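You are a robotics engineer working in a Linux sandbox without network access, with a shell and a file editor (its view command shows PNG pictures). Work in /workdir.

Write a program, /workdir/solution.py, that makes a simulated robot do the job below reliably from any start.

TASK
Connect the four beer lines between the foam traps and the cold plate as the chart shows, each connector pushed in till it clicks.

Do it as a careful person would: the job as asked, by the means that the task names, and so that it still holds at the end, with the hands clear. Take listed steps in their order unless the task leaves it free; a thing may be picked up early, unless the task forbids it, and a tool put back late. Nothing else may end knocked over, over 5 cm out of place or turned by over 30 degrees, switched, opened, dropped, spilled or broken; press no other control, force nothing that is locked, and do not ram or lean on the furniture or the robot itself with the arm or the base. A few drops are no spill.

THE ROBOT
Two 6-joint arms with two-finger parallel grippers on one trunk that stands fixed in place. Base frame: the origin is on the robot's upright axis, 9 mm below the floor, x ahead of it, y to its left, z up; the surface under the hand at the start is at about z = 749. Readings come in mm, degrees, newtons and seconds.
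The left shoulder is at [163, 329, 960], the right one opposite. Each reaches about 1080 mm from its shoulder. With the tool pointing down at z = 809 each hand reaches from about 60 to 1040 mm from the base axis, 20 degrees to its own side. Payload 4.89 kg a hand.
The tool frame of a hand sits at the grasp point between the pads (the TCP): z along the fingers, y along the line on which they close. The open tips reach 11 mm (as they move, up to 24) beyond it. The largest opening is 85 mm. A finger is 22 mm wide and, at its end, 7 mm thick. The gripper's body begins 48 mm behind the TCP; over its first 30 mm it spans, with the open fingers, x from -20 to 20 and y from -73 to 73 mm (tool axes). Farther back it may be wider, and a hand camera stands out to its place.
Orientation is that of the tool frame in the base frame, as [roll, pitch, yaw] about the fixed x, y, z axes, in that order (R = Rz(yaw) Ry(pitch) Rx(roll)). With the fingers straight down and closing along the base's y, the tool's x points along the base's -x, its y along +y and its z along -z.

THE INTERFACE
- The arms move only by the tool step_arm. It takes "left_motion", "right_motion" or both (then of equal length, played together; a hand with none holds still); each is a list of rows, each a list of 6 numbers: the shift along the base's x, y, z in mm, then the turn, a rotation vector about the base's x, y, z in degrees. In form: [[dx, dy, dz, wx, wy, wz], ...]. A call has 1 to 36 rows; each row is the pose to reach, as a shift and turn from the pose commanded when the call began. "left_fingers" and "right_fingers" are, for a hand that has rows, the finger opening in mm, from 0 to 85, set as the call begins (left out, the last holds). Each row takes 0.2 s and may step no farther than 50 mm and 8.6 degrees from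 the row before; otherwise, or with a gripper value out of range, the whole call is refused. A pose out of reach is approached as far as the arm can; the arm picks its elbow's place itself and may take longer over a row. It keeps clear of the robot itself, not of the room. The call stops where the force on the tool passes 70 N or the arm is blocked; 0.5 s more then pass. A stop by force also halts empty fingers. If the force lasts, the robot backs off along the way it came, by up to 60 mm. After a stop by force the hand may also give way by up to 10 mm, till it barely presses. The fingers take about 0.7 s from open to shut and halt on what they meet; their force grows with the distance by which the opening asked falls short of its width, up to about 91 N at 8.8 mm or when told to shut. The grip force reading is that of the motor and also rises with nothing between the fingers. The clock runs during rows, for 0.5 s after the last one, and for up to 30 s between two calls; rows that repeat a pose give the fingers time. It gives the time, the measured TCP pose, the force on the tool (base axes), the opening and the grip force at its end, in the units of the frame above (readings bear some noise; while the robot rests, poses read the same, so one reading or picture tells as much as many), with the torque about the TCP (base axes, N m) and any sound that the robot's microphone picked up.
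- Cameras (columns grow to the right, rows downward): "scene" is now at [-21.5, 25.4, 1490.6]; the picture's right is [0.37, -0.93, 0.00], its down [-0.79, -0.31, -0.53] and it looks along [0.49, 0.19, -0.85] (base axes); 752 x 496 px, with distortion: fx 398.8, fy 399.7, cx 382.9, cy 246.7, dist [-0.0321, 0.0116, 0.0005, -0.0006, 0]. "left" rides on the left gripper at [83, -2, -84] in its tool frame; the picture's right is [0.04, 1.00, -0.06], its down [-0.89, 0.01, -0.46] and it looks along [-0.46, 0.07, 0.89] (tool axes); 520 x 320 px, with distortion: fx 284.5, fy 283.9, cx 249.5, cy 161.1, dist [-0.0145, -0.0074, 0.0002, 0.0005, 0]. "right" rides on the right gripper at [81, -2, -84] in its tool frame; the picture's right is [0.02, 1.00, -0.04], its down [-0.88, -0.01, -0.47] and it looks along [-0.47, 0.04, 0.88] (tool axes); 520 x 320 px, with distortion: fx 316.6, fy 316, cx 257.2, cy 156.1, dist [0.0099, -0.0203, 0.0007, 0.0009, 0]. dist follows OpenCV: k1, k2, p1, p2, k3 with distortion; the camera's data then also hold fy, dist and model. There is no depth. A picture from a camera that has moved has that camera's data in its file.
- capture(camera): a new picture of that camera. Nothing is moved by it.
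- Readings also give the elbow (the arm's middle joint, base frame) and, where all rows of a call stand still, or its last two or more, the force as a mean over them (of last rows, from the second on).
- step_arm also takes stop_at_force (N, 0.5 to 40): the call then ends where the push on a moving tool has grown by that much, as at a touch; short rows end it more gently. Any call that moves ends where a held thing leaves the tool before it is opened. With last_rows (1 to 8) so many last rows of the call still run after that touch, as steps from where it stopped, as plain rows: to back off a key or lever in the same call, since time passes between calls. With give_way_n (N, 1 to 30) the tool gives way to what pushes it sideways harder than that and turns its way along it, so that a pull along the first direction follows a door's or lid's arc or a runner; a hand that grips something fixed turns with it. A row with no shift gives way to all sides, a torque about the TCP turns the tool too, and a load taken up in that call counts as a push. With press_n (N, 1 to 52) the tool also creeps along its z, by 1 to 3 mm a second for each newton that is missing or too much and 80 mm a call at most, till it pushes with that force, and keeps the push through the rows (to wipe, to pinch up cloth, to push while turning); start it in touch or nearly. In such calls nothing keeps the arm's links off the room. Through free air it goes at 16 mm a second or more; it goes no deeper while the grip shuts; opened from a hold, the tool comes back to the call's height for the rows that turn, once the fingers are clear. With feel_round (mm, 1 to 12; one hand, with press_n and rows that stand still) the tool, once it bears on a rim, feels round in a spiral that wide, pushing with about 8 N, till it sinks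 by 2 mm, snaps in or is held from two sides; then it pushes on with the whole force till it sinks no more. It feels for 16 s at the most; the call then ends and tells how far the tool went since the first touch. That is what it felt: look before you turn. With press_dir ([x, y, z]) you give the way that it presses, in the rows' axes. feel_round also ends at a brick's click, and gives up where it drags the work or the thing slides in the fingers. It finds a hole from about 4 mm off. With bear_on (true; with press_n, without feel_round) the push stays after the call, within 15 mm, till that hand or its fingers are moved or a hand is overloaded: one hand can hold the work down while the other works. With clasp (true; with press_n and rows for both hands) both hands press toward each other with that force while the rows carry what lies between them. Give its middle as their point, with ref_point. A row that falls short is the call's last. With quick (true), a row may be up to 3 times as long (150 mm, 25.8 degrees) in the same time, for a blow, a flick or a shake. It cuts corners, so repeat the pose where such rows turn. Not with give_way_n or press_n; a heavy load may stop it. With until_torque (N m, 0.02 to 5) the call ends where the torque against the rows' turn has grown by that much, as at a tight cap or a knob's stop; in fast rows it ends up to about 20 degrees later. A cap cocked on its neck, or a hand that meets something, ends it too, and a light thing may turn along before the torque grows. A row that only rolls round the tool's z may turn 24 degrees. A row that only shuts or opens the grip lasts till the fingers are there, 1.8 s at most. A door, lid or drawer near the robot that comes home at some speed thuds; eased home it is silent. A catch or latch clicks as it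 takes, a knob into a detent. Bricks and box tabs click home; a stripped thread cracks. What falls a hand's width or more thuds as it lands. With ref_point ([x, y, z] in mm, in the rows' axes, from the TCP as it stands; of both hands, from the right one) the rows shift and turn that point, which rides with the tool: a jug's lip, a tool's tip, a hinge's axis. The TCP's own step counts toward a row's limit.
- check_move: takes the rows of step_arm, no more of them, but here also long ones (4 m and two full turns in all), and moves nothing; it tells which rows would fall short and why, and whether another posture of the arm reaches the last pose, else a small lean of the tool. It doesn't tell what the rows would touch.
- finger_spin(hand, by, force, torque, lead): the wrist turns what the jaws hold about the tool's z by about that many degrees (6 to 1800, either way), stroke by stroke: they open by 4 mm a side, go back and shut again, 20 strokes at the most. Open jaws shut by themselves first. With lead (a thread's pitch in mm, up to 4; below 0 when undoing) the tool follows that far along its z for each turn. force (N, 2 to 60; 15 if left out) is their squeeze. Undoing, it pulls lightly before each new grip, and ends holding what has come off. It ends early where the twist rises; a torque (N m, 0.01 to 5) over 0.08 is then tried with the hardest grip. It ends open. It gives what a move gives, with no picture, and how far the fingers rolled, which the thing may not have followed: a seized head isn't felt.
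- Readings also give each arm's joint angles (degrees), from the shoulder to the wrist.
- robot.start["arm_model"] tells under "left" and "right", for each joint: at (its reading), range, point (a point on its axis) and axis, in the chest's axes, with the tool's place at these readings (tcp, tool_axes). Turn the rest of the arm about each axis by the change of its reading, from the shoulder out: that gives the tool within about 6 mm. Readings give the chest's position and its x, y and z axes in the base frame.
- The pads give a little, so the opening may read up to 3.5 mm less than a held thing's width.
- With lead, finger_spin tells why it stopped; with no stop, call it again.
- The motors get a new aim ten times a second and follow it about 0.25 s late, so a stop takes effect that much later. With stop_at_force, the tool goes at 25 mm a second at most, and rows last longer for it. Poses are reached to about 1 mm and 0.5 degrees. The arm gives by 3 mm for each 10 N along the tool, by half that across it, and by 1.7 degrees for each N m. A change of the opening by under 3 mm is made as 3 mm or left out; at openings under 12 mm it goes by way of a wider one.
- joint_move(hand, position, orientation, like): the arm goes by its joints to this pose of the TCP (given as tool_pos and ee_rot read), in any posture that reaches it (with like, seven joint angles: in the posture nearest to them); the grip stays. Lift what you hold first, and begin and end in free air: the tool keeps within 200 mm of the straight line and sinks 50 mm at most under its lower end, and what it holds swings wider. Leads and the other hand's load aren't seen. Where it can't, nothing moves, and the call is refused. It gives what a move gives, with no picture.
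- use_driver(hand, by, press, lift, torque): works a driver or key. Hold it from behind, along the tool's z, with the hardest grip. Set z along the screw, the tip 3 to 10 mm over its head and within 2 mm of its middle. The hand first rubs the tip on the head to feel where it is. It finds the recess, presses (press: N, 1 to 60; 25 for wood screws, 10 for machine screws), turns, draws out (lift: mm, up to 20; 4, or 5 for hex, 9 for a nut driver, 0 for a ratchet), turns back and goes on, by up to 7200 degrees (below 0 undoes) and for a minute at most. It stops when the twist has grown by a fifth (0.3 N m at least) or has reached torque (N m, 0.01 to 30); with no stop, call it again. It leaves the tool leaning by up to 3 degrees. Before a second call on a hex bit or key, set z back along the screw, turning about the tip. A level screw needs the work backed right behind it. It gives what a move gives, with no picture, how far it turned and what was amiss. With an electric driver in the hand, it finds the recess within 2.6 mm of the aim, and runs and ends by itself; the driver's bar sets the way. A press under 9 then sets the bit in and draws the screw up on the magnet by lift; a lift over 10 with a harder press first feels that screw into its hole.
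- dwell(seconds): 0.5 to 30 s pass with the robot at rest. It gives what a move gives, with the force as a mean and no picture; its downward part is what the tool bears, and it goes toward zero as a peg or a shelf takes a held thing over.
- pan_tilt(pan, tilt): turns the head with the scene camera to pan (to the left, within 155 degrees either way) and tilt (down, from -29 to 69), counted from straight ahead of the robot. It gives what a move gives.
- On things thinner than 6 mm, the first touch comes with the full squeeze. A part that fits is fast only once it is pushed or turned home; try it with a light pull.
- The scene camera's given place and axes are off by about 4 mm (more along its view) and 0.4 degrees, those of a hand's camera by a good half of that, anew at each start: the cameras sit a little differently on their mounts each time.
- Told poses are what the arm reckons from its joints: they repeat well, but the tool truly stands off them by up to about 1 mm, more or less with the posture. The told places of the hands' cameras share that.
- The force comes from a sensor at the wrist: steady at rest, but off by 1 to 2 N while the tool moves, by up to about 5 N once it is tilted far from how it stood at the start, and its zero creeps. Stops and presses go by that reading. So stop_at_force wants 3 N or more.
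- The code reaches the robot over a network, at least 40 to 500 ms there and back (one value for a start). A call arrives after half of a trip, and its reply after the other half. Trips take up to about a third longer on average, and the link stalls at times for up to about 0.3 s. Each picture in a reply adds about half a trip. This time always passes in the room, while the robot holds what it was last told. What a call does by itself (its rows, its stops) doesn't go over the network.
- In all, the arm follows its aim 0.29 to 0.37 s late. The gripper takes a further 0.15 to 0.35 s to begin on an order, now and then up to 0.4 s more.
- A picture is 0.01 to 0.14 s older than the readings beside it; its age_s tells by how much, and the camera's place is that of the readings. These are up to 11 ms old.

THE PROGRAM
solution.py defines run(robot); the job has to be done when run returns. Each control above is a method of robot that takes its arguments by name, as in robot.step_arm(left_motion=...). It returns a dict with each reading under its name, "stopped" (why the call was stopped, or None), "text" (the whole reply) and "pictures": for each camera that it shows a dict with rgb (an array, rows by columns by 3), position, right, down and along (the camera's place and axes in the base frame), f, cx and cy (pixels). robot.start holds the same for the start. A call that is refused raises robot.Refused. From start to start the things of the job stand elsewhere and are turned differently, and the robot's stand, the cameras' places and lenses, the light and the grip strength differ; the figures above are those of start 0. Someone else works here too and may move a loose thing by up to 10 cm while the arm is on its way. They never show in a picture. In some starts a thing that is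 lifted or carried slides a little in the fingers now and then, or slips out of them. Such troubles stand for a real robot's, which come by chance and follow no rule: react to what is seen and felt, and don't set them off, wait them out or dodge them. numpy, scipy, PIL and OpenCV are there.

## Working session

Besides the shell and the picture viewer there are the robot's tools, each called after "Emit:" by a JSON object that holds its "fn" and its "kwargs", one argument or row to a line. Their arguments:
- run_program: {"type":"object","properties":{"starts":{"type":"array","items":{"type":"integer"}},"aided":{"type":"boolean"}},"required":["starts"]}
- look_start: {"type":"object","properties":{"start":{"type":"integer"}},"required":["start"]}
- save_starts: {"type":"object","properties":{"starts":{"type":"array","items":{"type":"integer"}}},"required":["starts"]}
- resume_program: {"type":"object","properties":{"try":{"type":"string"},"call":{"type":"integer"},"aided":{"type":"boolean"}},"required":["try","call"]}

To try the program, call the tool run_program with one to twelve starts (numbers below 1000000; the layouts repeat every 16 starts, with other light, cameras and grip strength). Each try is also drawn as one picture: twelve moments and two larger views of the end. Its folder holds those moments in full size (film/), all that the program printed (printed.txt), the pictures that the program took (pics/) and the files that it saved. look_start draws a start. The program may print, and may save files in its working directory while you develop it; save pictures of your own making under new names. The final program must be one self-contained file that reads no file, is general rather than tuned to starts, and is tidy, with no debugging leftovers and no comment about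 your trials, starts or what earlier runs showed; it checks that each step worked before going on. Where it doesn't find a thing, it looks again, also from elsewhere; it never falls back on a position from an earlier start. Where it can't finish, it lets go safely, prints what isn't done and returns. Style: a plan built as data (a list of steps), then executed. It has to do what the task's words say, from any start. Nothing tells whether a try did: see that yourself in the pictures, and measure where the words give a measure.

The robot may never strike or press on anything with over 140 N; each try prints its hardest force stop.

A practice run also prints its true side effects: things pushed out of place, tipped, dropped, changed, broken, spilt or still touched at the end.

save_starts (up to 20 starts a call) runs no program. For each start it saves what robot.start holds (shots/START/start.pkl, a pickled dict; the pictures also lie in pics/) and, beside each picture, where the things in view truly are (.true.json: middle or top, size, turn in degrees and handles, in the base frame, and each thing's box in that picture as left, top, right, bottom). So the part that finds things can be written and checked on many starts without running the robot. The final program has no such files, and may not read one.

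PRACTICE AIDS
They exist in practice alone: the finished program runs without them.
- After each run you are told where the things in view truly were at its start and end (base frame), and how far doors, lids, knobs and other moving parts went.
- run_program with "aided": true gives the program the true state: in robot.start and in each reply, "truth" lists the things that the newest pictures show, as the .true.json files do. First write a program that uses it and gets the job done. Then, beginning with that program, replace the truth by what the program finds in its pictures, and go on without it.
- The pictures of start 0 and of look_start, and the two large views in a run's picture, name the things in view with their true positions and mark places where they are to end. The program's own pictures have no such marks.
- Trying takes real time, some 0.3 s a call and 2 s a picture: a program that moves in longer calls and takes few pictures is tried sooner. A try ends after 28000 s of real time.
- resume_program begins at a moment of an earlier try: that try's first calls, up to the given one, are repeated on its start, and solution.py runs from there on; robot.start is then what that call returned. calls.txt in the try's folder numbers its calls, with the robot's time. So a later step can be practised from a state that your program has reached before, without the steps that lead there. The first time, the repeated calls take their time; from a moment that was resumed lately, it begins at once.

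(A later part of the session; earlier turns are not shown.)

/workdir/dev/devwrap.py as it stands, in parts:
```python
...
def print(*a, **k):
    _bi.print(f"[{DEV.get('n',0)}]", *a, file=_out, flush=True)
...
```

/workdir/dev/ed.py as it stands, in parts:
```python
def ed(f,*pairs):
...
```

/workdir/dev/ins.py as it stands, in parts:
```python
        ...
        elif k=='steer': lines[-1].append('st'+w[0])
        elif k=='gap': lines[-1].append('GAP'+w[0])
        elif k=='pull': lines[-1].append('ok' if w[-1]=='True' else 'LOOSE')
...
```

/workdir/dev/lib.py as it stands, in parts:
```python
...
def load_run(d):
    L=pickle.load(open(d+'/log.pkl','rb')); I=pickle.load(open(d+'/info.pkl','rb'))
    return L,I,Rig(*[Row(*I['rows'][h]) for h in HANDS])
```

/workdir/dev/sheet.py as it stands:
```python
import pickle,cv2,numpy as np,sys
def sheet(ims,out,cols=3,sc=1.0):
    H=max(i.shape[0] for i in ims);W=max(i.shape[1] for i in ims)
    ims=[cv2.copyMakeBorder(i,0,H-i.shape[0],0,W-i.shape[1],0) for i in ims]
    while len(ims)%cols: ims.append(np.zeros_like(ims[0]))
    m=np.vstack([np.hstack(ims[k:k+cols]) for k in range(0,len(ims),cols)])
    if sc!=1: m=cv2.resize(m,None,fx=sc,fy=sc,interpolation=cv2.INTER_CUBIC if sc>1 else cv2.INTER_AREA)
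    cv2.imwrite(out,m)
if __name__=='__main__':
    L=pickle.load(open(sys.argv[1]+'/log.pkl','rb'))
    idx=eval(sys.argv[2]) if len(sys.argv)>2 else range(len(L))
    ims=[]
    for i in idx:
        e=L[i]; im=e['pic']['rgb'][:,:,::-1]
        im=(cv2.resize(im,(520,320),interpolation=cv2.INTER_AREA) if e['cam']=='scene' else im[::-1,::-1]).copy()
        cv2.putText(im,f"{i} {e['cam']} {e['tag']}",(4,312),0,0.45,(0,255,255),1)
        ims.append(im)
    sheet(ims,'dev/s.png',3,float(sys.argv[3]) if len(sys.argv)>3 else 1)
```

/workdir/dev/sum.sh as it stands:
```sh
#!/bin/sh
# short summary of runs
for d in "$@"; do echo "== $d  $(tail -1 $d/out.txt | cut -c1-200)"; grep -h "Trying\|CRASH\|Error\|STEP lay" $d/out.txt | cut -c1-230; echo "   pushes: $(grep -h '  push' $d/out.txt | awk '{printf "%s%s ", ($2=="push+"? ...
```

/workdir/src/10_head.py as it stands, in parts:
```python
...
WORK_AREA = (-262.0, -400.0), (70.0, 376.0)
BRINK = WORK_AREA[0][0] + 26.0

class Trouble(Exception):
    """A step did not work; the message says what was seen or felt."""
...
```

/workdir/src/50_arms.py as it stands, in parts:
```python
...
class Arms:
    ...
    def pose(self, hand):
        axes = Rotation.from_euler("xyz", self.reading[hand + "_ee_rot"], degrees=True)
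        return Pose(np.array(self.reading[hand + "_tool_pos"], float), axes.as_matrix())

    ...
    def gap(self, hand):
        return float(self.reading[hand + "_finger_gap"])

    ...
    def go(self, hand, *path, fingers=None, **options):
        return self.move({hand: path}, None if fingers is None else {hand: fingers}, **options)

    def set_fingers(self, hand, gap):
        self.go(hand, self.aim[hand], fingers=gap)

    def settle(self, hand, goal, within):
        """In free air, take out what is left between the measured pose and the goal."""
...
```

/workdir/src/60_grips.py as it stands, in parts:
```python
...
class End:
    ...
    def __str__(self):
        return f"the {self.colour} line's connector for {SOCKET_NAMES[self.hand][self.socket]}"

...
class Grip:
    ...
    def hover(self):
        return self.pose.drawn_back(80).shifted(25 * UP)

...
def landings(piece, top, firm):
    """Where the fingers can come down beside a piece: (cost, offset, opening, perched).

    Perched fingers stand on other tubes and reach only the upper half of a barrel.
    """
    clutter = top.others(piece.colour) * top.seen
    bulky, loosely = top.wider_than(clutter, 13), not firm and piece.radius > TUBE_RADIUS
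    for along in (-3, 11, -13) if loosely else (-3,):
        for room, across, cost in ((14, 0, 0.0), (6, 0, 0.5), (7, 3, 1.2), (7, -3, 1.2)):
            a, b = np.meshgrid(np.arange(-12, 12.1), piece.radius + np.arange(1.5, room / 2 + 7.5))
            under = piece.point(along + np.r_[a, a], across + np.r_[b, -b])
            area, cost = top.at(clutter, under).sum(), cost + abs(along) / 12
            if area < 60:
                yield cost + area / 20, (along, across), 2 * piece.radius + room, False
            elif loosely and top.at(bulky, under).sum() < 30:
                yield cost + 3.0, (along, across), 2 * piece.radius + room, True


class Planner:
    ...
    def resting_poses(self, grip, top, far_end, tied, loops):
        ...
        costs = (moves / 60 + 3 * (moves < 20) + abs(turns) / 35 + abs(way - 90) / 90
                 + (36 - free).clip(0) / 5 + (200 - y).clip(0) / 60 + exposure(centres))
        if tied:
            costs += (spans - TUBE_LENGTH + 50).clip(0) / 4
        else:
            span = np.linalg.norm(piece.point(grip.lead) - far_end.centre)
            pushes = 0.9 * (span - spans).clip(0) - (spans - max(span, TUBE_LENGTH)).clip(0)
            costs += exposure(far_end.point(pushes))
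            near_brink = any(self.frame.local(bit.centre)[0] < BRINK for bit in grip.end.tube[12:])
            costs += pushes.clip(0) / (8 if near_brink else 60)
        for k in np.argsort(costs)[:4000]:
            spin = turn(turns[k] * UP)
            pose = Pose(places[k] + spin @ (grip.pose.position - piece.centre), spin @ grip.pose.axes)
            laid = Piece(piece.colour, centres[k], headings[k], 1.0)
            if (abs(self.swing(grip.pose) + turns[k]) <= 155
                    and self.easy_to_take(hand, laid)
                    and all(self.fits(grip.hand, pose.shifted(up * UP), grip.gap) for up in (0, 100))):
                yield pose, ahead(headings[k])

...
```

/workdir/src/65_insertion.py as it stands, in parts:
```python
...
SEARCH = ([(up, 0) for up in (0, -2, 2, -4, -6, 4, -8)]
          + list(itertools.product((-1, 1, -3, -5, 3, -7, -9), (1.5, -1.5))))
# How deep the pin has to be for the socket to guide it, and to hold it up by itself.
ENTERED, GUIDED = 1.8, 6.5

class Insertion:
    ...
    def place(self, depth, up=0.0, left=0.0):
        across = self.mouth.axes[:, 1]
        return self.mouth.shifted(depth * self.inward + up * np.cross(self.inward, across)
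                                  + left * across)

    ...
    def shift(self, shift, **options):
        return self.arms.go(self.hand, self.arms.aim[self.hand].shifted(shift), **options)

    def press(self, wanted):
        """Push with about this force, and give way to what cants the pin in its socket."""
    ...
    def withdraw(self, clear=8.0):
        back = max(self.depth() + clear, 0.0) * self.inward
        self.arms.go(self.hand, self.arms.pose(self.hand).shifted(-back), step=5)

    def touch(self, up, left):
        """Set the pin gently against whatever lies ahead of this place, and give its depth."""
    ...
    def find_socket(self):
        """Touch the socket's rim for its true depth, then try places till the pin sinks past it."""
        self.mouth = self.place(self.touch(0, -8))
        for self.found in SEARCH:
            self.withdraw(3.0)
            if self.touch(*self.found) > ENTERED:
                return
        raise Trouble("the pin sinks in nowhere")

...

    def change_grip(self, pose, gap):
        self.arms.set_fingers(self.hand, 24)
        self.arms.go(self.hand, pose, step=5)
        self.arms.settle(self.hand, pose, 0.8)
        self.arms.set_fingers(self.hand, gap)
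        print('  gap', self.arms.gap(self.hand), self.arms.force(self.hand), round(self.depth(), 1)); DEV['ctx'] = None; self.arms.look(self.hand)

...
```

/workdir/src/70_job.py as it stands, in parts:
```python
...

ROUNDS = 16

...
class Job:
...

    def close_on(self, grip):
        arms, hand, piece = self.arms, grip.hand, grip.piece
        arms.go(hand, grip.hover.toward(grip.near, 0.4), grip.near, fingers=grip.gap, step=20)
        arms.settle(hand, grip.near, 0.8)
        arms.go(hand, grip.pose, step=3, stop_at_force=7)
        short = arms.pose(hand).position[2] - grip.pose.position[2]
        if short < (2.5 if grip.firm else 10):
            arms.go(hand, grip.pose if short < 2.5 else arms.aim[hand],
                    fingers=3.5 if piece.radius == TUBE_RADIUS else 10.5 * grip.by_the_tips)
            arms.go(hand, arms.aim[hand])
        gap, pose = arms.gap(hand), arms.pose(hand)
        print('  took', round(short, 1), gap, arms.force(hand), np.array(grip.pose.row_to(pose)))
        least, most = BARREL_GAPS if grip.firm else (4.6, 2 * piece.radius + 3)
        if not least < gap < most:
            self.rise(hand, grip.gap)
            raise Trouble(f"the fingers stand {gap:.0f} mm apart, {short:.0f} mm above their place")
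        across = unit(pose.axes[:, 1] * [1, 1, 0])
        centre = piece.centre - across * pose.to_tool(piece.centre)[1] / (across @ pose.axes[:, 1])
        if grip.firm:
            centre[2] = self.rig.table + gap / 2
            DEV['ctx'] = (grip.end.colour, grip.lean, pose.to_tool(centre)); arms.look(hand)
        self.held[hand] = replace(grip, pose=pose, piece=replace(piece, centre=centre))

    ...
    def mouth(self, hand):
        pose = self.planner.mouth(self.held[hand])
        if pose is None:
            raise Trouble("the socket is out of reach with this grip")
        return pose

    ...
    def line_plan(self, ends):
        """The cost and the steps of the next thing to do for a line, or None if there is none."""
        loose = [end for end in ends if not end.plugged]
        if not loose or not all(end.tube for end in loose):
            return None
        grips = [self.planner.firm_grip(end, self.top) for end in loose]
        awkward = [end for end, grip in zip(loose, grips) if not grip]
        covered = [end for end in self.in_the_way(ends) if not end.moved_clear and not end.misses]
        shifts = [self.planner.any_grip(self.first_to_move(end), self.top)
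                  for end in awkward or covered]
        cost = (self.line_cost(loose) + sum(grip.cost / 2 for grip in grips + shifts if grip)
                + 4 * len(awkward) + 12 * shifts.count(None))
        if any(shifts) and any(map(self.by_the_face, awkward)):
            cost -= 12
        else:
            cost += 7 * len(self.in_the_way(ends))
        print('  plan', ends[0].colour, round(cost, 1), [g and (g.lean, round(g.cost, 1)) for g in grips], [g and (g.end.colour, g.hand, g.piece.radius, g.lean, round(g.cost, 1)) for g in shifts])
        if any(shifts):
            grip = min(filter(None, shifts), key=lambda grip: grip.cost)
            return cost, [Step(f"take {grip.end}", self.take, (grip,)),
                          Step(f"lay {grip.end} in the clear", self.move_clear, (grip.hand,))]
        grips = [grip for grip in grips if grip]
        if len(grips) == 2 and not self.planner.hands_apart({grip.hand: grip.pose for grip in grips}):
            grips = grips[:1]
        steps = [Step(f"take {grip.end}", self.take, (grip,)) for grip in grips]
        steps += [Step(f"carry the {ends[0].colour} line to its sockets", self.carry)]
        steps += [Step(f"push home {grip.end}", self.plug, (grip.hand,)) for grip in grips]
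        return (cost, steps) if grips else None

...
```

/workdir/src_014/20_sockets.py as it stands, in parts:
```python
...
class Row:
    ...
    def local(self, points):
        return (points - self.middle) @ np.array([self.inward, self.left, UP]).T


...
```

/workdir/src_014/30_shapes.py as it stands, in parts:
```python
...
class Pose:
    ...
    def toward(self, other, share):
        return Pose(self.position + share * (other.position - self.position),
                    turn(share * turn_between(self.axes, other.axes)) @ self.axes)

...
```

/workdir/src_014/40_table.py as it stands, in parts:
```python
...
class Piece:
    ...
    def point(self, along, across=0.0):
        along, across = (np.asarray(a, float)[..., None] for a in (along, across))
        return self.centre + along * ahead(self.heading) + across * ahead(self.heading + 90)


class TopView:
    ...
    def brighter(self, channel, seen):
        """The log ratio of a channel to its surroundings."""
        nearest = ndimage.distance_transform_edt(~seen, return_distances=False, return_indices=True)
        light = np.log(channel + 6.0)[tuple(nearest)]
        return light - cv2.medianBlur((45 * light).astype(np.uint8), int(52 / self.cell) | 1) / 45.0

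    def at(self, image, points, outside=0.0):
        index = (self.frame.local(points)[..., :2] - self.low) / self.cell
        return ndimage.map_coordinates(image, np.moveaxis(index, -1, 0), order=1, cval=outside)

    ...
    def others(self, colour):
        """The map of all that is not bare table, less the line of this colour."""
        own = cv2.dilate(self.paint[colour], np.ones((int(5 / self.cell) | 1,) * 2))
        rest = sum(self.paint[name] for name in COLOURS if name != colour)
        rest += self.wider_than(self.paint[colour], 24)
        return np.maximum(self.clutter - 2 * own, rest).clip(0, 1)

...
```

View /workdir/dev/s.png

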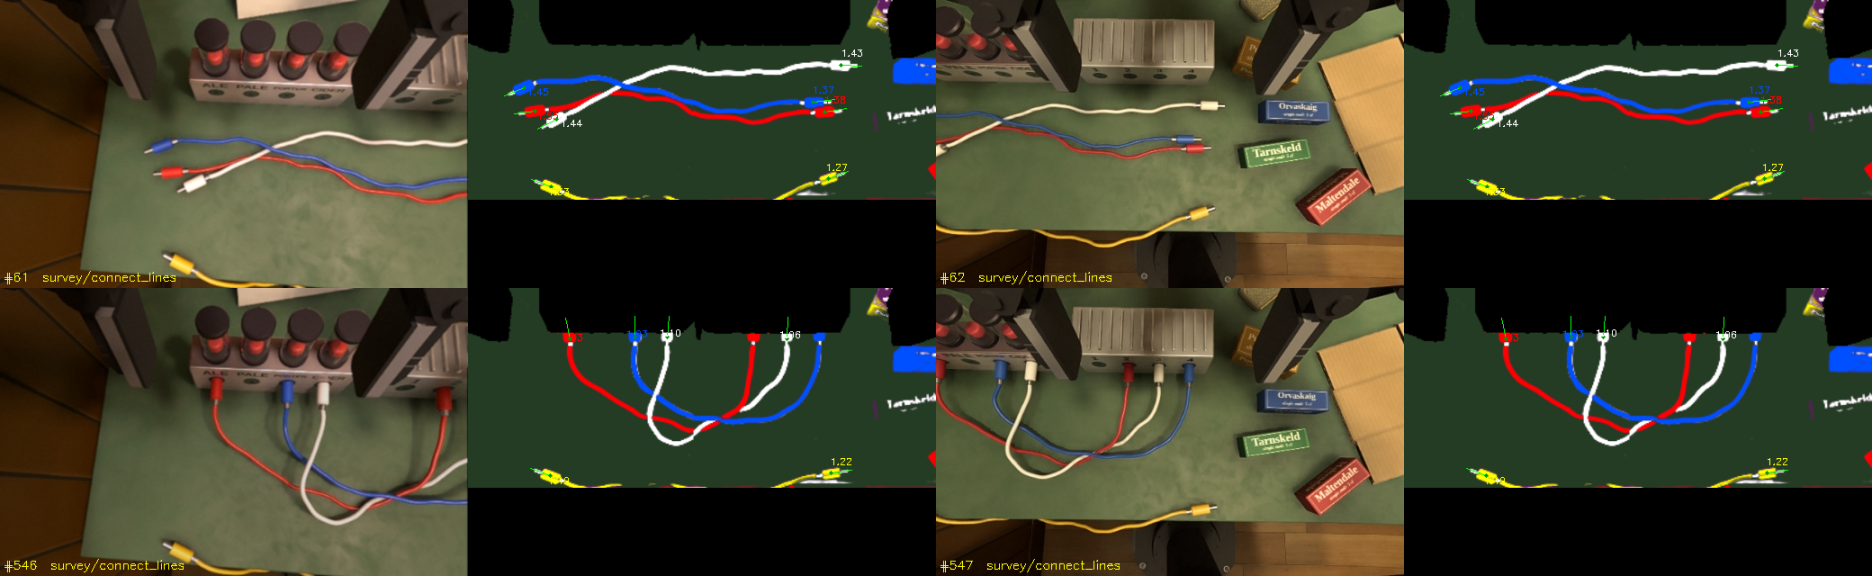

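```bash
cd /workdir && PYTHONPATH=dev:$PYTHONPATH python3 - <<'EOF'
from ed import ed
ed('src/10_head.py',('BRINK = WORK_AREA[0][0] + 26.0','EDGE, BRINK = WORK_AREA[0][0] + 12.0, WORK_AREA[0][0] + 26.0'))
ed('src/40_table.py',
('''        nearest = ndimage.distance_transform_edt(~seen, return_distances=False, return_indices=True)
        light = np.log(channel + 6.0)[tuple(nearest)]
        return light - cv2.medianBlur((45 * light).astype(np.uint8), int(52 / self.cell) | 1) / 45.0
''','''        nearest = ndimage.distance_transform_edt(~seen | (self.x < EDGE), return_indices=True)[1]
        light = np.log(channel + 6.0)
        table = (45 * light[tuple(nearest)]).astype(np.uint8)
        return seen * (light - cv2.medianBlur(table, int(52 / self.cell) | 1) / 45.0)
'''),
('return np.maximum(self.clutter - 2 * own, rest).clip(0, 1)','return np.maximum(self.clutter - 2 * own, rest).clip(0, 1) * (self.x > EDGE)'))
ed('src/60_grips.py',
('        for room, across, cost in ((14','            if area < 60:','''        for room, across, cost in ((14, 0, 0.0), (10, 0, 0.2), (6, 0, 0.6), (7, 3, 1.3), (7, -3, 1.3)):
            a, b = np.meshgrid(np.arange(-12, 12.1), piece.radius + np.arange(1.5, room / 2 + 7.5))
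            under, beside = (piece.point(along + np.r_[a, a], across + np.r_[out, -out])
                             for out in (b, b + 4))
            area = top.at(clutter, under).sum()
            cost += abs(along) / 12 + min(top.at(clutter, beside).sum(), 90) / 60
'''),
('''            near_brink = any(self.frame.local(bit.centre)[0] < BRINK for bit in grip.end.tube[12:])
            costs += pushes.clip(0) / (8 if near_brink else 60)
''','''            costs += pushes.clip(0) / 60
            if any(self.frame.local(bit.centre)[0] < BRINK
                   for bit in grip.end.tube[12:] or grip.end.tube[-1:]):
                costs += pushes.clip(0) / 8 - x / 50
'''))
ed('src/70_job.py',
('''        arms.go(hand, grip.hover.toward(grip.near, 0.4), grip.near, fingers=grip.gap, step=20)
        arms.settle(hand, grip.near, 0.8)
        arms.go(hand, grip.pose, step=3, stop_at_force=7)
        short = arms.pose(hand).position[2] - grip.pose.position[2]
''','''        arms.go(hand, grip.hover.toward(grip.near, 0.4), grip.near, fingers=grip.gap, step=20)
        short = self.land(grip)
        if short > 2.5 and grip.gap > 2 * piece.radius + 8:
            grip = replace(grip, gap=2 * piece.radius + 5)
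            arms.go(hand, grip.near, fingers=grip.gap, step=5)
            short = self.land(grip)
'''),
('    def close_on(self, grip):','''    def land(self, grip):
        """Lower the open fingers round the piece. Gives how far above their place they stop."""
        self.arms.settle(grip.hand, grip.near, 0.8)
        self.arms.go(grip.hand, grip.pose, step=3, stop_at_force=7)
        return self.arms.pose(grip.hand).position[2] - grip.pose.position[2]

    def close_on(self, grip):'''),
('ROUNDS = 16','ROUNDS = 20'))
ed('src/65_insertion.py',
('ENTERED, GUIDED = 1.8, 6.5','ENTERED, GUIDED = 2.2, 6.5'),
('        for self.found in SEARCH:','    def change_grip','''        rim = [0.0]
        for self.found in SEARCH:
            self.withdraw(3.0)
            depth = self.touch(*self.found)
            if depth > min(rim[-2:]) + ENTERED:
                self.mouth = self.place(min(rim[-2:]))
                return
            rim.append(depth)
        raise Trouble("the pin sinks in nowhere")

    def swivel(self, up):
        """With the pin's tip caught, ease the grip and move the hand so that the barrel turns in it."""
        self.press(4)
        self.arms.set_fingers(self.hand, self.arms.gap(self.hand) - 2)
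        for _ in range(4):
            goal = self.place(self.depth(), up, self.found[1])
            error = goal.position - self.arms.pose(self.hand).position
            if np.linalg.norm(error) > 0.8 and np.linalg.norm(self.arms.force(self.hand)) < 15:
                self.shift(np.clip(error, -4, 4), step=1.0)
                print('  steer', round(np.linalg.norm(error), 1), round(self.depth(), 1), self.arms.force(self.hand), self.arms.gap(self.hand), self.arms.reading[self.hand + '_grasp_force'])
        self.arms.set_fingers(self.hand, 0)

    def is_caught(self):
        """Whether the socket holds the pin against a nudge from the side."""
        across = self.mouth.axes[:, 1]
        self.press(0)
        before = self.arms.force(self.hand)
        self.shift(2.5 * across)
        resistance = (before - self.arms.force(self.hand)) @ across
        print('  caught', round(resistance, 1))
        self.shift(-2.5 * across)
        return resistance > 2.0

    def ease_in(self):
        """Slide the pin on till the socket guides it, levelling a barrel that sits tilted."""
        for up in [None] * (abs(self.found[0]) < 3) + [-1.5, -4.5, 1.5]:
            if up is not None:
                self.swivel(up)
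            for force in (16, 16, 20):
                self.press(force)
                if self.depth() > GUIDED:
                    if not self.is_caught():
                        raise Trouble("the barrel slides back between the pads")
                    return
        raise Trouble(f"the pin sticks {self.depth():.0f} mm deep")

'''))
EOF
sed -i "s/        elif k=='gap'/        elif k=='caught': lines[-1].append('c'+w[0])\n        elif k=='gap'/" dev/ins.py
python3 dev/t_reg.py 2>&1 | tail -12; ./build.sh
```

```text
miss runs/015_start9 306 blue [-196.3  374.2    7.1] 10.0
miss runs/015_start9 325 blue [-196.3  374.2    7.1] 10.0
miss runs/015_start9 343 blue [-196.3  374.2    7.1] 10.0
miss runs/015_start9 364 blue [-196.   372.2    7.1] 8.0
miss runs/015_start9 378 blue [-196.   372.2    7.1] 8.0
miss runs/015_start9 392 blue [-196.   372.2    7.1] 8.0
miss runs/016_start26 509 blue [-257.9 -276.7   10.3] 7.0
miss runs/016_start26 527 blue [-62.2 145.8  12.3] 10.0
miss runs/016_start8 280 yellow [ -20.2 -192.3    7.7] 7.0
miss runs/016_start9 55 blue [ -9.5 208.7   7.1] 8.0
miss runs/016_start9 70 blue [ -9.5 208.7   7.1] 8.0
1541 59 [-1.9 -0.1  1.4] [0.9 0.9 0.1] [-6.  -3.6  1. ]
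1823 solution.py
```

```bash
cd /workdir && python3 dev/t_reg.py 2>&1 | awk '/miss/{print $2,$4}' | sort | uniq -c | awk '{printf "%s:%s:%s ", $2,$3,$1}'; echo; mv src src_new; cp -r src_014 src; python3 dev/t_reg.py 2>&1 | tail -1; rm -r src; mv src_new src
```

```text
runs/011_start3:red:3 runs/012_start1:blue:9 runs/012_start1:red:11 runs/014_start14:red:1 runs/014_start15:yellow:1 runs/014_start9:blue:3 runs/015_start26:yellow:12 runs/015_start9:blue:13 runs/015_start9:yellow:1 runs/016_start26:blue:2 runs/016_start8:yellow:1 runs/016_start9:blue:2 
1541 59 [-1.9 -0.1  1.4] [0.9 0.9 0.1] [-6.  -3.5  1. ]
```

Emit:
{"fn": "run_program", "kwargs": {
  "starts": [24,25,26,28,29,31,22,19,20,58],
  "aided": true
}}

```text
start 24: the program ran to its end; ended at 919 s after 659 calls; force stops 0; side effects: none; picture: runs/018_start24/film.png
truly, at the start (base frame, mm): red beer line middle [424.0, 174.0, 736.0]; red connector middle [413.0, 418.0, 739.0], turned 0.0 degrees; red connector middle [424.0, -52.0, 742.0], turned 7.0 degrees; yellow beer line middle [323.0, 260.0, 735.0]; yellow connector middle [299.0, 503.0, 739.0], turned 177.0 degrees; yellow connector middle [398.0, 30.0, 739.0], turned 18.0 degrees; blue beer line middle [369.0, 179.0, 737.0]; blue connector middle [345.0, 415.0, 739.0], turned 18.0 degrees; blue connector middle [309.0, -56.0, 739.0], turned 153.0 degrees; white beer line middle [249.0, 174.0, 735.0]; white connector middle [235.0, -71.0, 739.0], turned -12.0 degrees; line chart middle [686.0, 169.0, 873.0], turned -90.0 degrees; tweed purse middle [588.0, -217.0, 743.0]; whisky box middle [399.0, -200.0, 749.0], turned -90.0 degrees; shortbread box middle [479.0, -250.0, 750.0], turned -91.0 degrees; whisky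 box middle [329.0, -201.0, 749.0], turned -87.0 degrees
truly, at the end (base frame, mm): red beer line middle [340.0, 216.0, 756.0]; red connector middle [430.0, 389.0, 770.0], turned -88.0 degrees; red connector middle [435.0, 81.0, 771.0], turned -94.0 degrees; yellow beer line middle [312.0, 222.0, 751.0]; yellow connector middle [431.0, 340.0, 770.0], turned 93.0 degrees; yellow connector middle [434.0, 129.0, 770.0], turned 89.0 degrees; blue beer line middle [332.0, 127.0, 750.0]; blue connector middle [432.0, 291.0, 770.0], turned -92.0 degrees; blue connector middle [438.0, -18.0, 770.0], turned -89.0 degrees; white beer line middle [314.0, 123.0, 753.0]; white connector middle [432.0, 242.0, 771.0], turned 91.0 degrees; white connector middle [437.0, 31.0, 770.0], turned 88.0 degrees; whisky box middle [329.0, -201.0, 749.0], turned -87.0 degrees; whisky box middle [399.0, -200.0, 749.0], turned -90.0 degrees; whisky box middle [259.0, -203.0, 749.0], turned -89.0 degrees; shortbread box middle [479.0, -250.0, 750.0], turned -91.0 degrees
truly, parts that move: brown carton left top flap turns from 90 (shut) to 0 (open) degrees: 0 at the start, 0 to 0 on the way, 0 at the end

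start 25: the program ran to its end; ended at 934 s after 609 calls; force stops 0; side effects: none; picture: runs/018_start25/film.png
truly, at the start (base frame, mm): red beer line middle [761.0, 45.0, 753.0]; red connector middle [797.0, 285.0, 755.0], turned -5.0 degrees; red connector middle [748.0, -195.0, 755.0], turned -175.0 degrees; yellow beer line middle [721.0, 79.0, 751.0]; yellow connector middle [725.0, 317.0, 755.0], turned 6.0 degrees; yellow connector middle [643.0, -151.0, 755.0], turned 150.0 degrees; blue beer line middle [834.0, 27.0, 751.0]; blue connector middle [910.0, 259.0, 755.0], turned 161.0 degrees; blue connector middle [797.0, -210.0, 755.0], turned -1.0 degrees; white beer line middle [793.0, 77.0, 751.0]; white connector middle [861.0, 308.0, 755.0], turned -174.0 degrees; white connector middle [691.0, -144.0, 755.0], turned -28.0 degrees; whisky box middle [631.0, -348.0, 765.0], turned -103.0 degrees; whisky box middle [706.0, -309.0, 765.0], turned -97.0 degrees; whisky box middle [777.0, -336.0, 765.0], turned -98.0 degrees
truly, at the end (base frame, mm): red beer line middle [781.0, 110.0, 766.0]; red connector middle [907.0, 254.0, 785.0], turned -106.0 degrees; red connector middle [862.0, -50.0, 785.0], turned -93.0 degrees; yellow beer line middle [772.0, 85.0, 769.0]; yellow connector middle [900.0, 207.0, 785.0], turned -151.0 degrees; yellow connector middle [869.0, -3.0, 785.0], turned -62.0 degrees; blue beer line middle [767.0, 26.0, 764.0]; blue connector middle [893.0, 160.0, 785.0], turned 83.0 degrees; blue connector middle [847.0, -144.0, 785.0], turned 79.0 degrees; white beer line middle [755.0, 27.0, 773.0]; white connector middle [885.0, 113.0, 786.0], turned -95.0 degrees; white connector middle [854.0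, -97.0, 786.0], turned -98.0 degrees; whisky box middle [706.0, -309.0, 765.0], turned -97.0 degrees; shortbread box middle [862.0, -314.0, 765.0], turned -92.0 degrees; whisky box middle [777.0, -336.0, 765.0], turned -98.0 degrees; whisky box middle [631.0, -348.0, 765.0], turned -103.0 degrees

start 26: the program ran to its end; ended at 577 s after 443 calls; force stops 0; side effects: none; picture: runs/018_start26/film.png
truly, at the start (base frame, mm): red beer line middle [457.0, 234.0, 739.0]; red connector middle [480.0, 475.0, 743.0], turned 0.0 degrees; red connector middle [420.0, -7.0, 743.0], turned -8.0 degrees; yellow beer line middle [297.0, 236.0, 721.0]; yellow connector middle [354.0, 464.0, 745.0], turned -38.0 degrees; yellow connector middle [312.0, -1.0, 743.0], turned -167.0 degrees; blue beer line middle [480.0, 249.0, 743.0]; blue connector middle [520.0, 489.0, 743.0], turned 19.0 degrees; blue connector middle [438.0, 8.0, 743.0], turned 175.0 degrees; white beer line middle [503.0, 204.0, 741.0]; white connector middle [461.0, 442.0, 744.0], turned 51.0 degrees; white connector middle [494.0, -41.0, 743.0], turned 172.0 degrees; shortbread box middle [555.0, -148.0, 755.0], turned -116.0 degrees; whisky box middle [463.0, -179.0, 753.0], turned -98.0 degrees; whisky box middle [397.0, -134.0, 753.0], turned -88.0 degrees; tweed purse middle [688.0, -170.0, 747.0]
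truly, at the end (base frame, mm): red beer line middle [454.0, 252.0, 754.0]; red connector middle [575.0, 401.0, 775.0], turned 130.0 degrees; red connector middle [538.0, 94.0, 775.0], turned -58.0 degrees; yellow beer line middle [436.0, 252.0, 756.0]; yellow connector middle [569.0, 352.0, 775.0], turned -98.0 degrees; yellow connector middle [544.0, 143.0, 775.0], turned -96.0 degrees; blue beer line middle [444.0, 162.0, 755.0]; blue connector middle [563.0, 302.0, 775.0], turned 94.0 degrees; blue connector middle [526.0, -5.0, 775.0], turned 78.0 degrees; white beer line middle [424.0, 155.0, 756.0]; white connector middle [557.0, 253.0, 775.0], turned 84.0 degrees; white connector middle [532.0, 44.0, 775.0], turned 82.0 degrees; whisky box middle [397.0, -134.0, 753.0], turned -88.0 degrees; shortbread box middle [555.0, -148.0, 755.0], turned -116.0 degrees; whisky box middle [463.0, -179.0, 753.0], turned -98.0 degrees; whisky box middle [318.0, -220.0, 753.0], turned -60.0 degrees

start 28: the program ran to its end; ended at 684 s after 423 calls; force stops 0; side effects: none; picture: runs/018_start28/film.png
truly, at the start (base frame, mm): red beer line middle [499.0, 132.0, 734.0]; red connector middle [529.0, 374.0, 738.0], turned 167.0 degrees; red connector middle [509.0, -111.0, 738.0], turned 178.0 degrees; yellow beer line middle [385.0, 166.0, 734.0]; yellow connector middle [322.0, 399.0, 738.0], turned -151.0 degrees; yellow connector middle [401.0, -78.0, 738.0], turned 180.0 degrees; blue beer line middle [452.0, 163.0, 734.0]; blue connector middle [484.0, 405.0, 738.0], turned 172.0 degrees; blue connector middle [436.0, -79.0, 738.0], turned 173.0 degrees; white beer line middle [444.0, 216.0, 736.0]; white connector middle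 [418.0, 460.0, 738.0], turned 8.0 degrees; white connector middle [468.0, -27.0, 738.0], turned -174.0 degrees; whisky box middle [496.0, -216.0, 749.0], turned -89.0 degrees; shortbread box middle [592.0, -226.0, 750.0], turned -101.0 degrees; whisky box middle [431.0, -194.0, 749.0], turned -88.0 degrees; tweed purse middle [738.0, -189.0, 743.0]
truly, at the end (base frame, mm): red beer line middle [442.0, 222.0, 753.0]; red connector middle [537.0, 394.0, 769.0], turned 110.0 degrees; red connector middle [542.0, 87.0, 769.0], turned 86.0 degrees; yellow beer line middle [419.0, 228.0, 755.0]; yellow connector middle [538.0, 346.0, 769.0], turned 92.0 degrees; yellow connector middle [541.0, 134.0, 769.0], turned 76.0 degrees; blue beer line middle [441.0, 145.0, 750.0]; blue connector middle [539.0, 298.0, 768.0], turned -174.0 degrees; blue connector middle [543.0, -9.0, 769.0], turned -78.0 degrees; white beer line middle [425.0, 164.0, 750.0]; white connector middle [539.0, 251.0, 769.0], turned -95.0 degrees; white connector middle [543.0, 38.0, 769.0], turned -86.0 degrees; whisky box middle [431.0, -194.0, 749.0], turned -88.0 degrees; whisky box middle [361.0, -195.0, 749.0], turned -90.0 degrees; whisky box middle [496.0, -216.0, 749.0], turned -89.0 degrees; shortbread box middle [592.0, -226.0, 750.0], turned -101.0 degrees

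start 29: the program ran to its end; ended at 902 s after 678 calls; force stops 7, the hardest at 116 N; side effects: none; picture: runs/018_start29/film.png
truly, at the start (base frame, mm): red beer line middle [773.0, 124.0, 740.0]; red connector middle [865.0, 351.0, 739.0], turned 133.0 degrees; red connector middle [686.0, -105.0, 739.0], turned 148.0 degrees; yellow beer line middle [659.0, 103.0, 735.0]; yellow connector middle [745.0, 331.0, 739.0], turned 161.0 degrees; yellow connector middle [552.0, -118.0, 739.0], turned -30.0 degrees; blue beer line middle [790.0, 44.0, 735.0]; blue connector middle [915.0, 249.0, 739.0], turned 159.0 degrees; blue connector middle [640.0, -149.0, 739.0], turned -37.0 degrees; white beer line middle [721.0, 34.0, 736.0]; white connector middle [850.0, 243.0, 739.0], turned 139.0 degrees; white connector middle [602.0, -183.0, 739.0], turned -28.0 degrees; whisky box middle [537.0, -259.0, 749.0], turned -119.0 degrees; whisky box middle [477.0, -223.0, 749.0], turned -121.0 degrees; whisky box middle [597.0, -295.0, 749.0], turned -122.0 degrees; shortbread box middle [665.0, -336.0, 748.0], turned -119.0 degrees
truly, at the end (base frame, mm): red beer line middle [745.0, 127.0, 752.0]; red connector middle [936.0, 189.0, 771.0], turned 65.0 degrees; red connector middle [722.0, -54.0, 779.0], turned -118.0 degrees; yellow beer line middle [654.0, 107.0, 735.0]; yellow connector middle [750.0, 333.0, 739.0], turned 153.0 degrees; yellow connector middle [550.0, -116.0, 739.0], turned -31.0 degrees; blue beer line middle [715.0, 6.0, 766.0]; blue connector middle [885.0, 104.0, 770.0], turned -126.0 degrees; blue connector middle [725.0, -162.0, 770.0], turned -74.0 degrees; white beer line middle [722.0, 40.0,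 764.0]; white connector middle [859.0, 61.0, 771.0], turned 55.0 degrees; white connector middle [751.0, -119.0, 770.0], turned 64.0 degrees; line chart middle [1041.0, -147.0, 870.0], turned -130.0 degrees; whisky box middle [597.0, -295.0, 749.0], turned -122.0 degrees; shortbread box middle [665.0, -336.0, 748.0], turned -119.0 degrees; whisky box middle [537.0, -259.0, 749.0], turned -119.0 degrees

start 31: the program ran to its end; ended at 678 s after 501 calls; force stops 0; side effects: none; picture: runs/018_start31/film.png
truly, at the start (base frame, mm): red beer line middle [361.0, 208.0, 745.0]; red connector middle [430.0, 443.0, 749.0], turned 157.0 degrees; red connector middle [340.0, -34.0, 749.0], turned -178.0 degrees; yellow beer line middle [318.0, 225.0, 745.0]; yellow connector middle [324.0, 469.0, 749.0], turned -170.0 degrees; yellow connector middle [318.0, -19.0, 749.0], turned -3.0 degrees; blue beer line middle [487.0, 176.0, 747.0]; blue connector middle [491.0, 421.0, 749.0], turned 0.0 degrees; blue connector middle [492.0, -68.0, 749.0], turned -177.0 degrees; white beer line middle [466.0, 282.0, 750.0]; white connector middle [445.0, 527.0, 749.0], turned 5.0 degrees; white connector middle [501.0, 38.0, 749.0], turned -172.0 degrees; tweed purse middle [668.0, -141.0, 753.0]; line chart middle [782.0, 172.0, 868.0], turned -73.0 degrees; shortbread box middle [563.0, -200.0, 758.0], turned -88.0 degrees; whisky box middle [495.0, -221.0, 758.0], turned -87.0 degrees
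truly, at the end (base frame, mm): red beer line middle [422.0, 225.0, 760.0]; red connector middle [525.0, 386.0, 779.0], turned -99.0 degrees; red connector middle [527.0, 79.0, 779.0], turned -74.0 degrees; yellow beer line middle [406.0, 221.0, 760.0]; yellow connector middle [525.0, 339.0, 779.0], turned 96.0 degrees; yellow connector middle [527.0, 126.0, 779.0], turned -22.0 degrees; blue beer line middle [424.0, 130.0, 759.0]; blue connector middle [525.0, 291.0, 779.0], turned -91.0 degrees; blue connector middle [528.0, -15.0, 779.0], turned -88.0 degrees; white beer line middle [406.0, 128.0, 763.0]; white connector middle [525.0, 244.0, 779.0], turned 91.0 degrees; white connector middle [527.0, 32.0, 779.0], turned 88.0 degrees; whisky box middle [357.0, -174.0, 758.0], turned -93.0 degrees; whisky box middle [418.0, -213.0, 758.0], turned -90.0 degrees; whisky box middle [495.0, -221.0, 758.0], turned -87.0 degrees; shortbread box middle [563.0, -200.0, 758.0], turned -88.0 degrees

start 22: the program ran to its end; ended at 585 s after 423 calls; force stops 1, the hardest at 78 N; side effects: none; picture: runs/018_start22/film.png
truly, at the start (base frame, mm): 
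truly, at the end (base frame, mm):

start 19: the program ran to its end; ended at 578 s after 400 calls; force stops 0; side effects: none; picture: runs/018_start19/film.png
truly, at the start (base frame, mm): red beer line middle [751.0, 123.0, 738.0]; red connector middle [833.0, 352.0, 742.0], turned 152.0 degrees; red connector middle [706.0, -112.0, 742.0], turned 158.0 degrees; yellow beer line middle [656.0, 70.0, 738.0]; yellow connector middle [691.0, 308.0, 742.0], turned -2.0 degrees; yellow connector middle [582.0, -162.0, 742.0], turned -40.0 degrees; blue beer line middle [823.0, 65.0, 738.0]; blue connector middle [854.0, 308.0, 742.0], turned 174.0 degrees; blue connector middle [764.0, -173.0, 742.0], turned 161.0 degrees; white beer line middle [684.0, 50.0, 738.0]; white connector middle [749.0, 284.0, 742.0], turned 157.0 degrees; white connector middle [646.0, -191.0, 742.0], turned -4.0 degrees; whisky box middle [707.0, -327.0, 752.0], turned -106.0 degrees; whisky box middle [639.0, -309.0, 752.0], turned -103.0 degrees; shortbread box middle [784.0, -348.0, 754.0], turned -103.0 degrees; whisky box middle [561.0, -293.0, 752.0], turned -107.0 degrees
truly, at the end (base frame, mm): red beer line middle [759.0, 95.0, 753.0]; red connector middle [900.0, 229.0, 773.0], turned -112.0 degrees; red connector middle [821.0, -68.0, 773.0], turned -91.0 degrees; yellow beer line middle [741.0, 101.0, 756.0]; yellow connector middle [887.0, 183.0, 773.0], turned 113.0 degrees; yellow connector middle [833.0, -22.0, 772.0], turned 1.0 degrees; blue beer line middle [735.0, 6.0, 752.0]; blue connector middle [875.0, 136.0, 772.0], turned 154.0 degrees; blue connector middle [796.0, -162.0, 773.0], turned -105.0 degrees; white beer line middle [716.0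, 4.0, 754.0]; white connector middle [862.0, 89.0, 773.0], turned 83.0 degrees; white connector middle [808.0, -115.0, 773.0], turned 67.0 degrees; whisky box middle [639.0, -309.0, 752.0], turned -103.0 degrees; whisky box middle [707.0, -327.0, 752.0], turned -106.0 degrees; shortbread box middle [784.0, -348.0, 754.0], turned -103.0 degrees; whisky box middle [561.0, -293.0, 752.0], turned -107.0 degrees

start 20: the program ran to its end; ended at 712 s after 491 calls; force stops 0; side effects: none; picture: runs/018_start20/film.png
truly, at the start (base frame, mm): 
truly, at the end (base frame, mm):

start 58: the program ran to its end; ended at 956 s after 679 calls; force stops 0; side effects: none; picture: runs/018_start58/film.png
truly, at the start (base frame, mm): red beer line middle [457.0, 234.0, 739.0]; red connector middle [483.0, 475.0, 743.0], turned -4.0 degrees; red connector middle [420.0, -7.0, 743.0], turned -7.0 degrees; yellow beer line middle [299.0, 236.0, 720.0]; yellow connector middle [350.0, 466.0, 745.0], turned -37.0 degrees; yellow connector middle [311.0, -1.0, 743.0], turned -167.0 degrees; blue beer line middle [480.0, 249.0, 743.0]; blue connector middle [523.0, 488.0, 743.0], turned 21.0 degrees; blue connector middle [437.0, 8.0, 743.0], turned -178.0 degrees; white beer line middle [503.0, 204.0, 741.0]; white connector middle [466.0, 444.0, 744.0], turned 46.0 degrees; white connector middle [493.0, -42.0, 743.0], turned 171.0 degrees; shortbread box middle [555.0, -148.0, 755.0], turned -116.0 degrees; whisky box middle [463.0, -179.0, 753.0], turned -98.0 degrees; whisky box middle [397.0, -134.0, 753.0], turned -88.0 degrees; tweed purse middle [688.0, -170.0, 747.0]
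truly, at the end (base frame, mm): red beer line middle [454.0, 252.0, 754.0]; red connector middle [575.0, 401.0, 775.0], turned 145.0 degrees; red connector middle [538.0, 94.0, 775.0], turned -73.0 degrees; yellow beer line middle [436.0, 252.0, 756.0]; yellow connector middle [569.0, 352.0, 775.0], turned -99.0 degrees; yellow connector middle [544.0, 143.0, 774.0], turned -93.0 degrees; blue beer line middle [452.0, 158.0, 758.0]; blue connector middle [563.0, 302.0, 775.0], turned -122.0 degrees; blue connector middle [526.0, -5.0, 775.0], turned 61.0 degrees; white beer line middle [426.0, 135.0, 758.0]; white connector middle [557.0, 252.0, 775.0], turned 84.0 degrees; white connector middle [532.0, 44.0, 775.0], turned 84.0 degrees; whisky box middle [395.0, -135.0, 753.0], turned -87.0 degrees; whisky box middle [463.0, -180.0, 753.0], turned -98.0 degrees; shortbread box middle [555.0, -148.0, 755.0], turned -116.0 degrees; whisky box middle [318.0, -220.0, 753.0], turned -60.0 degrees
```

```bash
cd /workdir; dev/sum.sh runs/018* | grep -v pushes | sed "s/line's connector for//g; s/Trying again: could not//; s/ in the clear//" | cut -c1-200 | uniq -f1; python3 dev/ins.py -b runs/018* | grep -E "==|GAP|FAIL|LOOSE| st" | cut -c1-420
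```

```text
== runs/018_start19  [400] All four lines are connected as the chart shows.
[147]  take the blue  socket 4: there is no room for the fingers
== runs/018_start20  [491] All four lines are connected as the chart shows.
[73] STEP lay the white  socket 3
[209]  take the white  CIDER: the fingers stand 21 mm apart, 7 mm above their place
[221]  take the red  ALE: the fingers stand 21 mm apart, 3 mm above their place
[233]  take the white  CIDER: the fingers stand 22 mm apart, 7 mm above their place
[397] STEP lay the white  CIDER
== runs/018_start22  [423] All four lines are connected as the chart shows.
[68] STEP lay the blue  socket 4
[86] STEP lay the blue  PORTER
[188]  take the white  socket 3: the right hand did not arrive (stopped in row 1 (left hand): the force on the tool passed its limit at 78 N (the readings are from after the stop); the co
== runs/018_start24  [659] All four lines are connected as the chart shows.
[83] STEP lay the red  socket 2
[101] STEP lay the red  ALE
[204]  take the red  socket 2: it is somewhere else at each look
[234] STEP lay the yellow  PALE
[253] STEP lay the yellow  socket 1
[465]  push home the red  socket 2: could not ease the pin in: the pin sticks 5 mm deep
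[549] STEP lay the white  CIDER
== runs/018_start25  [609] All four lines are connected as the chart shows.
[71] STEP lay the blue  PORTER
[269] STEP lay the blue  socket 4
[356]  push home the white  CIDER: could not ease the pin in: the pin sticks 5 mm deep
[458]  take the white  CIDER: there is no room for the fingers
[481] STEP lay the white  CIDER
== runs/018_start26  [443] All four lines are connected as the chart shows.
[71] STEP lay the blue  socket 4
[166] STEP lay the white  socket 3
== runs/018_start28  [423] All four lines are connected as the chart shows.
[69] STEP lay the red  ALE
== runs/018_start29  [678] Stopped: could not connect the lines: there were too many tries. Not connected: the red  socket 2, the yellow  PALE, the yellow  socke
[70] STEP lay the red  socket 2
[171] STEP lay the white  CIDER
[189] STEP lay the red  socket 2
[192]  lay the red  socket 2: the line does not come along
[200] Trying again: the right hand did not arrive (stopped in row 9 (right hand): the force on the tool passed its limit at 84 N (the readings are from after the stop); the commanded pose is now the m
[202] Trying again: the right hand did not arrive (stopped in row 6 (right hand): the force on the tool passed its limit at 95 N (the readings are from after the stop); the commanded pose is now the m
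[204] Trying again: the right hand did not arrive (stopped in row 5 (right hand): the force on the tool passed its limit at 109 N (the readings are from after the stop); the commanded pose is now the 
[206] Trying again: the right hand did not arrive (stopped in row 4 (right hand): the force on the tool passed its limit at 116 N (the readings are from after the stop); the commanded pose is now the 
[208] Trying again: the right hand did not arrive (stopped in row 4 (right hand): the force on the tool passed its limit at 108 N (the readings are from after the stop); the commanded pose is now the 
[210] Trying again: the right hand did not arrive (stopped in row 4 (right hand): the force on the tool passed its limit at 113 N (the readings are from after the stop); the commanded pose is now the 
[212] Trying again: the right hand did not arrive (stopped in row 4 (right hand): the force on the tool passed its limit at 114 N (the readings are from after the stop); the commanded pose is now the 
[228]  take the red  socket 2: there is no room for the fingers
[271] STEP lay the red  socket 2
[388]  push home the red  socket 2: could not ease the pin in: the barrel slides back between the pads
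[405]  take the red  socket 2: there is no room for the fingers
[578]  push home the red  socket 2: could not ease the pin in: the pin sticks 2 mm deep
[676]  push home the red  socket 2: could not push till it clicks: it has dropped out of the socket
== runs/018_start31  [501] All four lines are connected as the chart shows.
[150]  take the red  socket 2: the fingers stand 22 mm apart, 6 mm above their place
[175]  take the yellow  socket 1: the fingers stand 23 mm apart, 5 mm above their place
[195]  take the white  socket 3: it is not there
[371]  take the white  socket 3: there is no room for the fingers
[386]  take the white  socket 3: it is not there
[397] STEP lay the white  socket 3
== runs/018_start58  [679] All four lines are connected as the chart shows.
[70] STEP lay the white  CIDER
[90] STEP lay the blue  PORTER
[277]  push home the blue  socket 4: could not feel for the socket: the pin sinks in nowhere
[301]  take the white  socket 3: it is somewhere else at each look
[372] STEP lay the white  socket 3
== runs/018_start19
== runs/018_start20
== runs/018_start22
== runs/018_start24
315 t84 <5.6> <0:2.5> 10N@4.4 13N@4.5 15N@5.9 8N@5.8 st2.0 st1.9 st1.7 15N@6.0 14N@6.1 12N@7.8 c5.9 18N@8.0 24N@10.2 38N@10.8 45N@10.8 51N@10.9 51N@10.9 54N@11.0 -4N@13.4S ok
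403 t76 <6.9> <0:1.3> <-2:0.3> <2:2.0> <-4:-0.1> <-6:-0.1> <4:4.0> 6N@4.1 st4.5 st4.2 13N@3.8 14N@4.0 16N@4.6 6N@4.6 st7.1 st7.0 13N@4.2 12N@4.3 20N@4.6 5N@4.5 18N@4.6 17N@4.6 20N@4.8 FAIL the pin sticks 5 mm deep
489 t82 <4.2> <0:1.0> <-2:0.4> <2:3.7> 11N@4.5 14N@4.5 19N@5.0 6N@4.8 st3.1 st3.0 14N@4.4 14N@4.5 13N@6.8 c6.3 21N@6.9 32N@7.2 28N@10.2 35N@13.3S ok
582 t80 <2.7> <0:1.1> <-2:0.3> <2:4.2> 18N@4.1 13N@4.1 17N@4.2 6N@4.1 st3.7 st1.7 13N@5.4 15N@5.6 18N@6.6 c7.9 19N@8.2 27N@10.1 29N@13.4S ok
== runs/018_start25
302 t98 <2.9> <0:0.7> <-2:3.6> 15N@4.8 15N@4.8 18N@4.9 -0N@4.8 st1.0 st0.9 st0.8 st0.8 16N@5.1 16N@5.1 19N@5.2 1N@5.0 st2.4 st2.3 st2.2 st2.1 17N@4.8 12N@4.9 20N@5.1 1N@5.0 st3.7 st3.7 st3.4 st1.7 17N@5.2 14N@5.1 22N@5.2 FAIL the pin sticks 5 mm deep
514 t82 <3.4> <0:2.4> 17N@2.5 7N@5.1 18N@5.9 4N@5.7 st3.0 st2.9 st2.7 13N@6.2 13N@6.2 22N@6.3 2N@6.2 st5.5 st5.4 15N@6.3 14N@6.5 15N@7.1 c3.9 21N@8.1 31N@9.0 39N@9.2 45N@9.4 53N@9.8 48N@9.9 55N@10.0 GAP10.0 20N@-14.7 29N@-14.4 35N@-14.0 37N@-11.9S GAP15.2 ok
== runs/018_start26
272 t90 <9.3> <0:4.4> 6N@7.5 c5.8 17N@9.9 30N@10.4 38N@10.5 47N@10.8 52N@11.0 50N@11.0 54N@11.1 GAP9.2 18N@-23.0 16N@-19.3S GAP15.6 ok
369 t96 <4.3> <0:0.3> <-2:3.8> 12N@5.3 12N@6.3 17N@6.7 c7.9 19N@7.7 26N@9.7 27N@14.2 GAP8.8 18N@-18.8 28N@-18.1 37N@-17.8 45N@-17.6 37N@-13.3S GAP16.0 ok
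== runs/018_start28
== runs/018_start29
304 t86 <1.6> <0:4.4> 11N@5.4 11N@8.0 c5.9 25N@8.6 33N@8.6 40N@8.7 50N@8.9 51N@9.1 50N@9.1 55N@9.5 GAP10.4 20N@-16.2 28N@-15.8 30N@-13.6 40N@-10.5S GAP16.0 ok
353 t64 <6.5> <0:1.6> <-2:0.6> <2:3.9> 14N@3.4 14N@3.5 18N@3.5 7N@3.4 st4.6 st0.8 st0.8 -0N@11.7 c-0.4 FAIL the barrel slides back between the pads
528 t74 <3.1> <0:0.8> <-2:0.5> <2:3.0> 15N@3.0 15N@3.3 22N@3.5 8N@3.3 st5.4 15N@2.8 18N@2.8 21N@2.9 7N@2.7 st8.7 15N@2.6 16N@2.6 22N@2.7 7N@2.6 st2.5 16N@2.3 15N@2.3 21N@2.4 FAIL the pin sticks 2 mm deep
603 t75 <12.6> <0:0.1> <-2:-0.1> <2:-0.1> <-4:-0.1> <-6:1.2> <4:-0.0> <-8:3.2> 5N@3.2 st7.6 st3.1 8N@7.2 c3.4 GAP10.1 -0N@1.8 GAP0.0 FAIL it has dropped out of the socket
== runs/018_start31
== runs/018_start58
151 t90 <1.8> <0:1.9> <-2:0.2> <2:-0.0> <-4:0.2> <-6:0.2> <4:0.0> <-8:0.1> <-1,1.5:1.7> <-1,-1.5:1.8> <1,1.5:2.0> <1,-1.5:3.5> <-3,1.5:0.0> <-3,-1.5:0.2> <-5,1.5:-0.0> <-5,-1.5:0.1> <3,1.5:0.1> <3,-1.5:-0.0> <-7,1.5:0.2> <-7,-1.5:0.2> <-9,1.5:0.2> <-9,-1.5:0.2> FAIL the pin sinks in nowhere
589 t97 <3.8> <0:0.3> <-2:0.7> <2:0.2> <-4:4.1> 5N@4.2 st3.5 st3.1 st1.7 6N@7.7 c7.3 17N@10.1 22N@14.2S ok
```

```bash
cd /workdir && cat > dev/stops.py <<'EOF'
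"""Calls that were stopped by something other than the asked force."""
from lib import *
for d in sys.argv[1:]:
    L,I,rig=load_run(d)
    for c in I['calls']:
        r=c['read']; s=r.get('stopped')
        if (s and 'as was asked' not in s) or (r.get('heard') and 'snap' not in str(r['heard'])):
            h='left' if 'left_motion' in c['kw'] and 'right hand' not in (s or '') else 'right'
            print(d[5:],c['n'],'/'.join(c['stack'][:3]),h[0],rig.frame.local(np.array(r[h+'_tool_pos'])).round(),np.array(r[h+'_ft_force']).round(),r[h+'_finger_gap'],r.get('heard') or '',(s or '')[10:130])
EOF
python3 dev/stops.py runs/018* runs/016*
```

```text
018_start22 188 travel/see_piece/look_closely r [-102. -176.  306.] [-1. -1. -1.] 45.2   row 1 (left hand): the force on the tool passed its limit at 78 N (the readings are from after the stop); the commanded
018_start29 200 travel/park/survey r [-127. -162.  175.] [ 17.   5. -18.] 29.2   row 9 (right hand): the force on the tool passed its limit at 84 N (the readings are from after the stop); the commande
018_start29 202 travel/park/survey r [-108. -162.  186.] [ 15.   4. -20.] 29.2   row 6 (right hand): the force on the tool passed its limit at 95 N (the readings are from after the stop); the commande
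018_start29 204 travel/park/survey r [ -96. -161.  191.] [ 14.   5. -20.] 28.8   row 5 (right hand): the force on the tool passed its limit at 109 N (the readings are from after the stop); the command
018_start29 206 travel/park/survey r [ -89. -160.  194.] [ 14.   5. -23.] 28.8   row 4 (right hand): the force on the tool passed its limit at 116 N (the readings are from after the stop); the command
018_start29 208 travel/park/survey r [ -84. -160.  195.] [ 15.   6. -24.] 28.8   row 4 (right hand): the force on the tool passed its limit at 108 N (the readings are from after the stop); the command
018_start29 210 travel/park/survey r [ -81. -160.  197.] [ 15.   6. -25.] 28.8   row 4 (right hand): the force on the tool passed its limit at 113 N (the readings are from after the stop); the command
018_start29 212 travel/park/survey r [ -83. -164.  207.] [1. 1. 1.] 28.1   row 4 (right hand): the force on the tool passed its limit at 114 N (the readings are from after the stop); the command
018_start29 215 set_fingers/travel/park r [ -96. -177.  314.] [ 1.  0. -0.] 85.1 thud 
016_start26 508 set_fingers/travel/park r [-103. -169.  311.] [ 0. -1. -0.] 85.3 thud 
016_start8 590 shift/press/press_till_click r [ -43. -106.   63.] [-4. -2.  2.] 9.2 snap  row 1 (right hand): the force on the tool passed its limit at 70 N (the readings are from after the stop); the commande
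016_start9 289 shift/press/press_till_click l [-29. 106.  52.] [0. 1. 4.] 13.3   row 2 (left hand): the held thing left the tool; the commanded pose is now the measured one
016_start9 425 shift/press/press_till_click r [ -43. -154.   58.] [-3. -2.  2.] 8.5 snap  row 1 (right hand): the force on the tool passed its limit at 70 N (the readings are from after the stop); the commande
016_start9 508 shift/press/press_till_click l [-46. 107.  61.] [-5.  1.  2.] 4.8   row 6 (left hand): the held thing left the tool; the commanded pose is now the measured one
```

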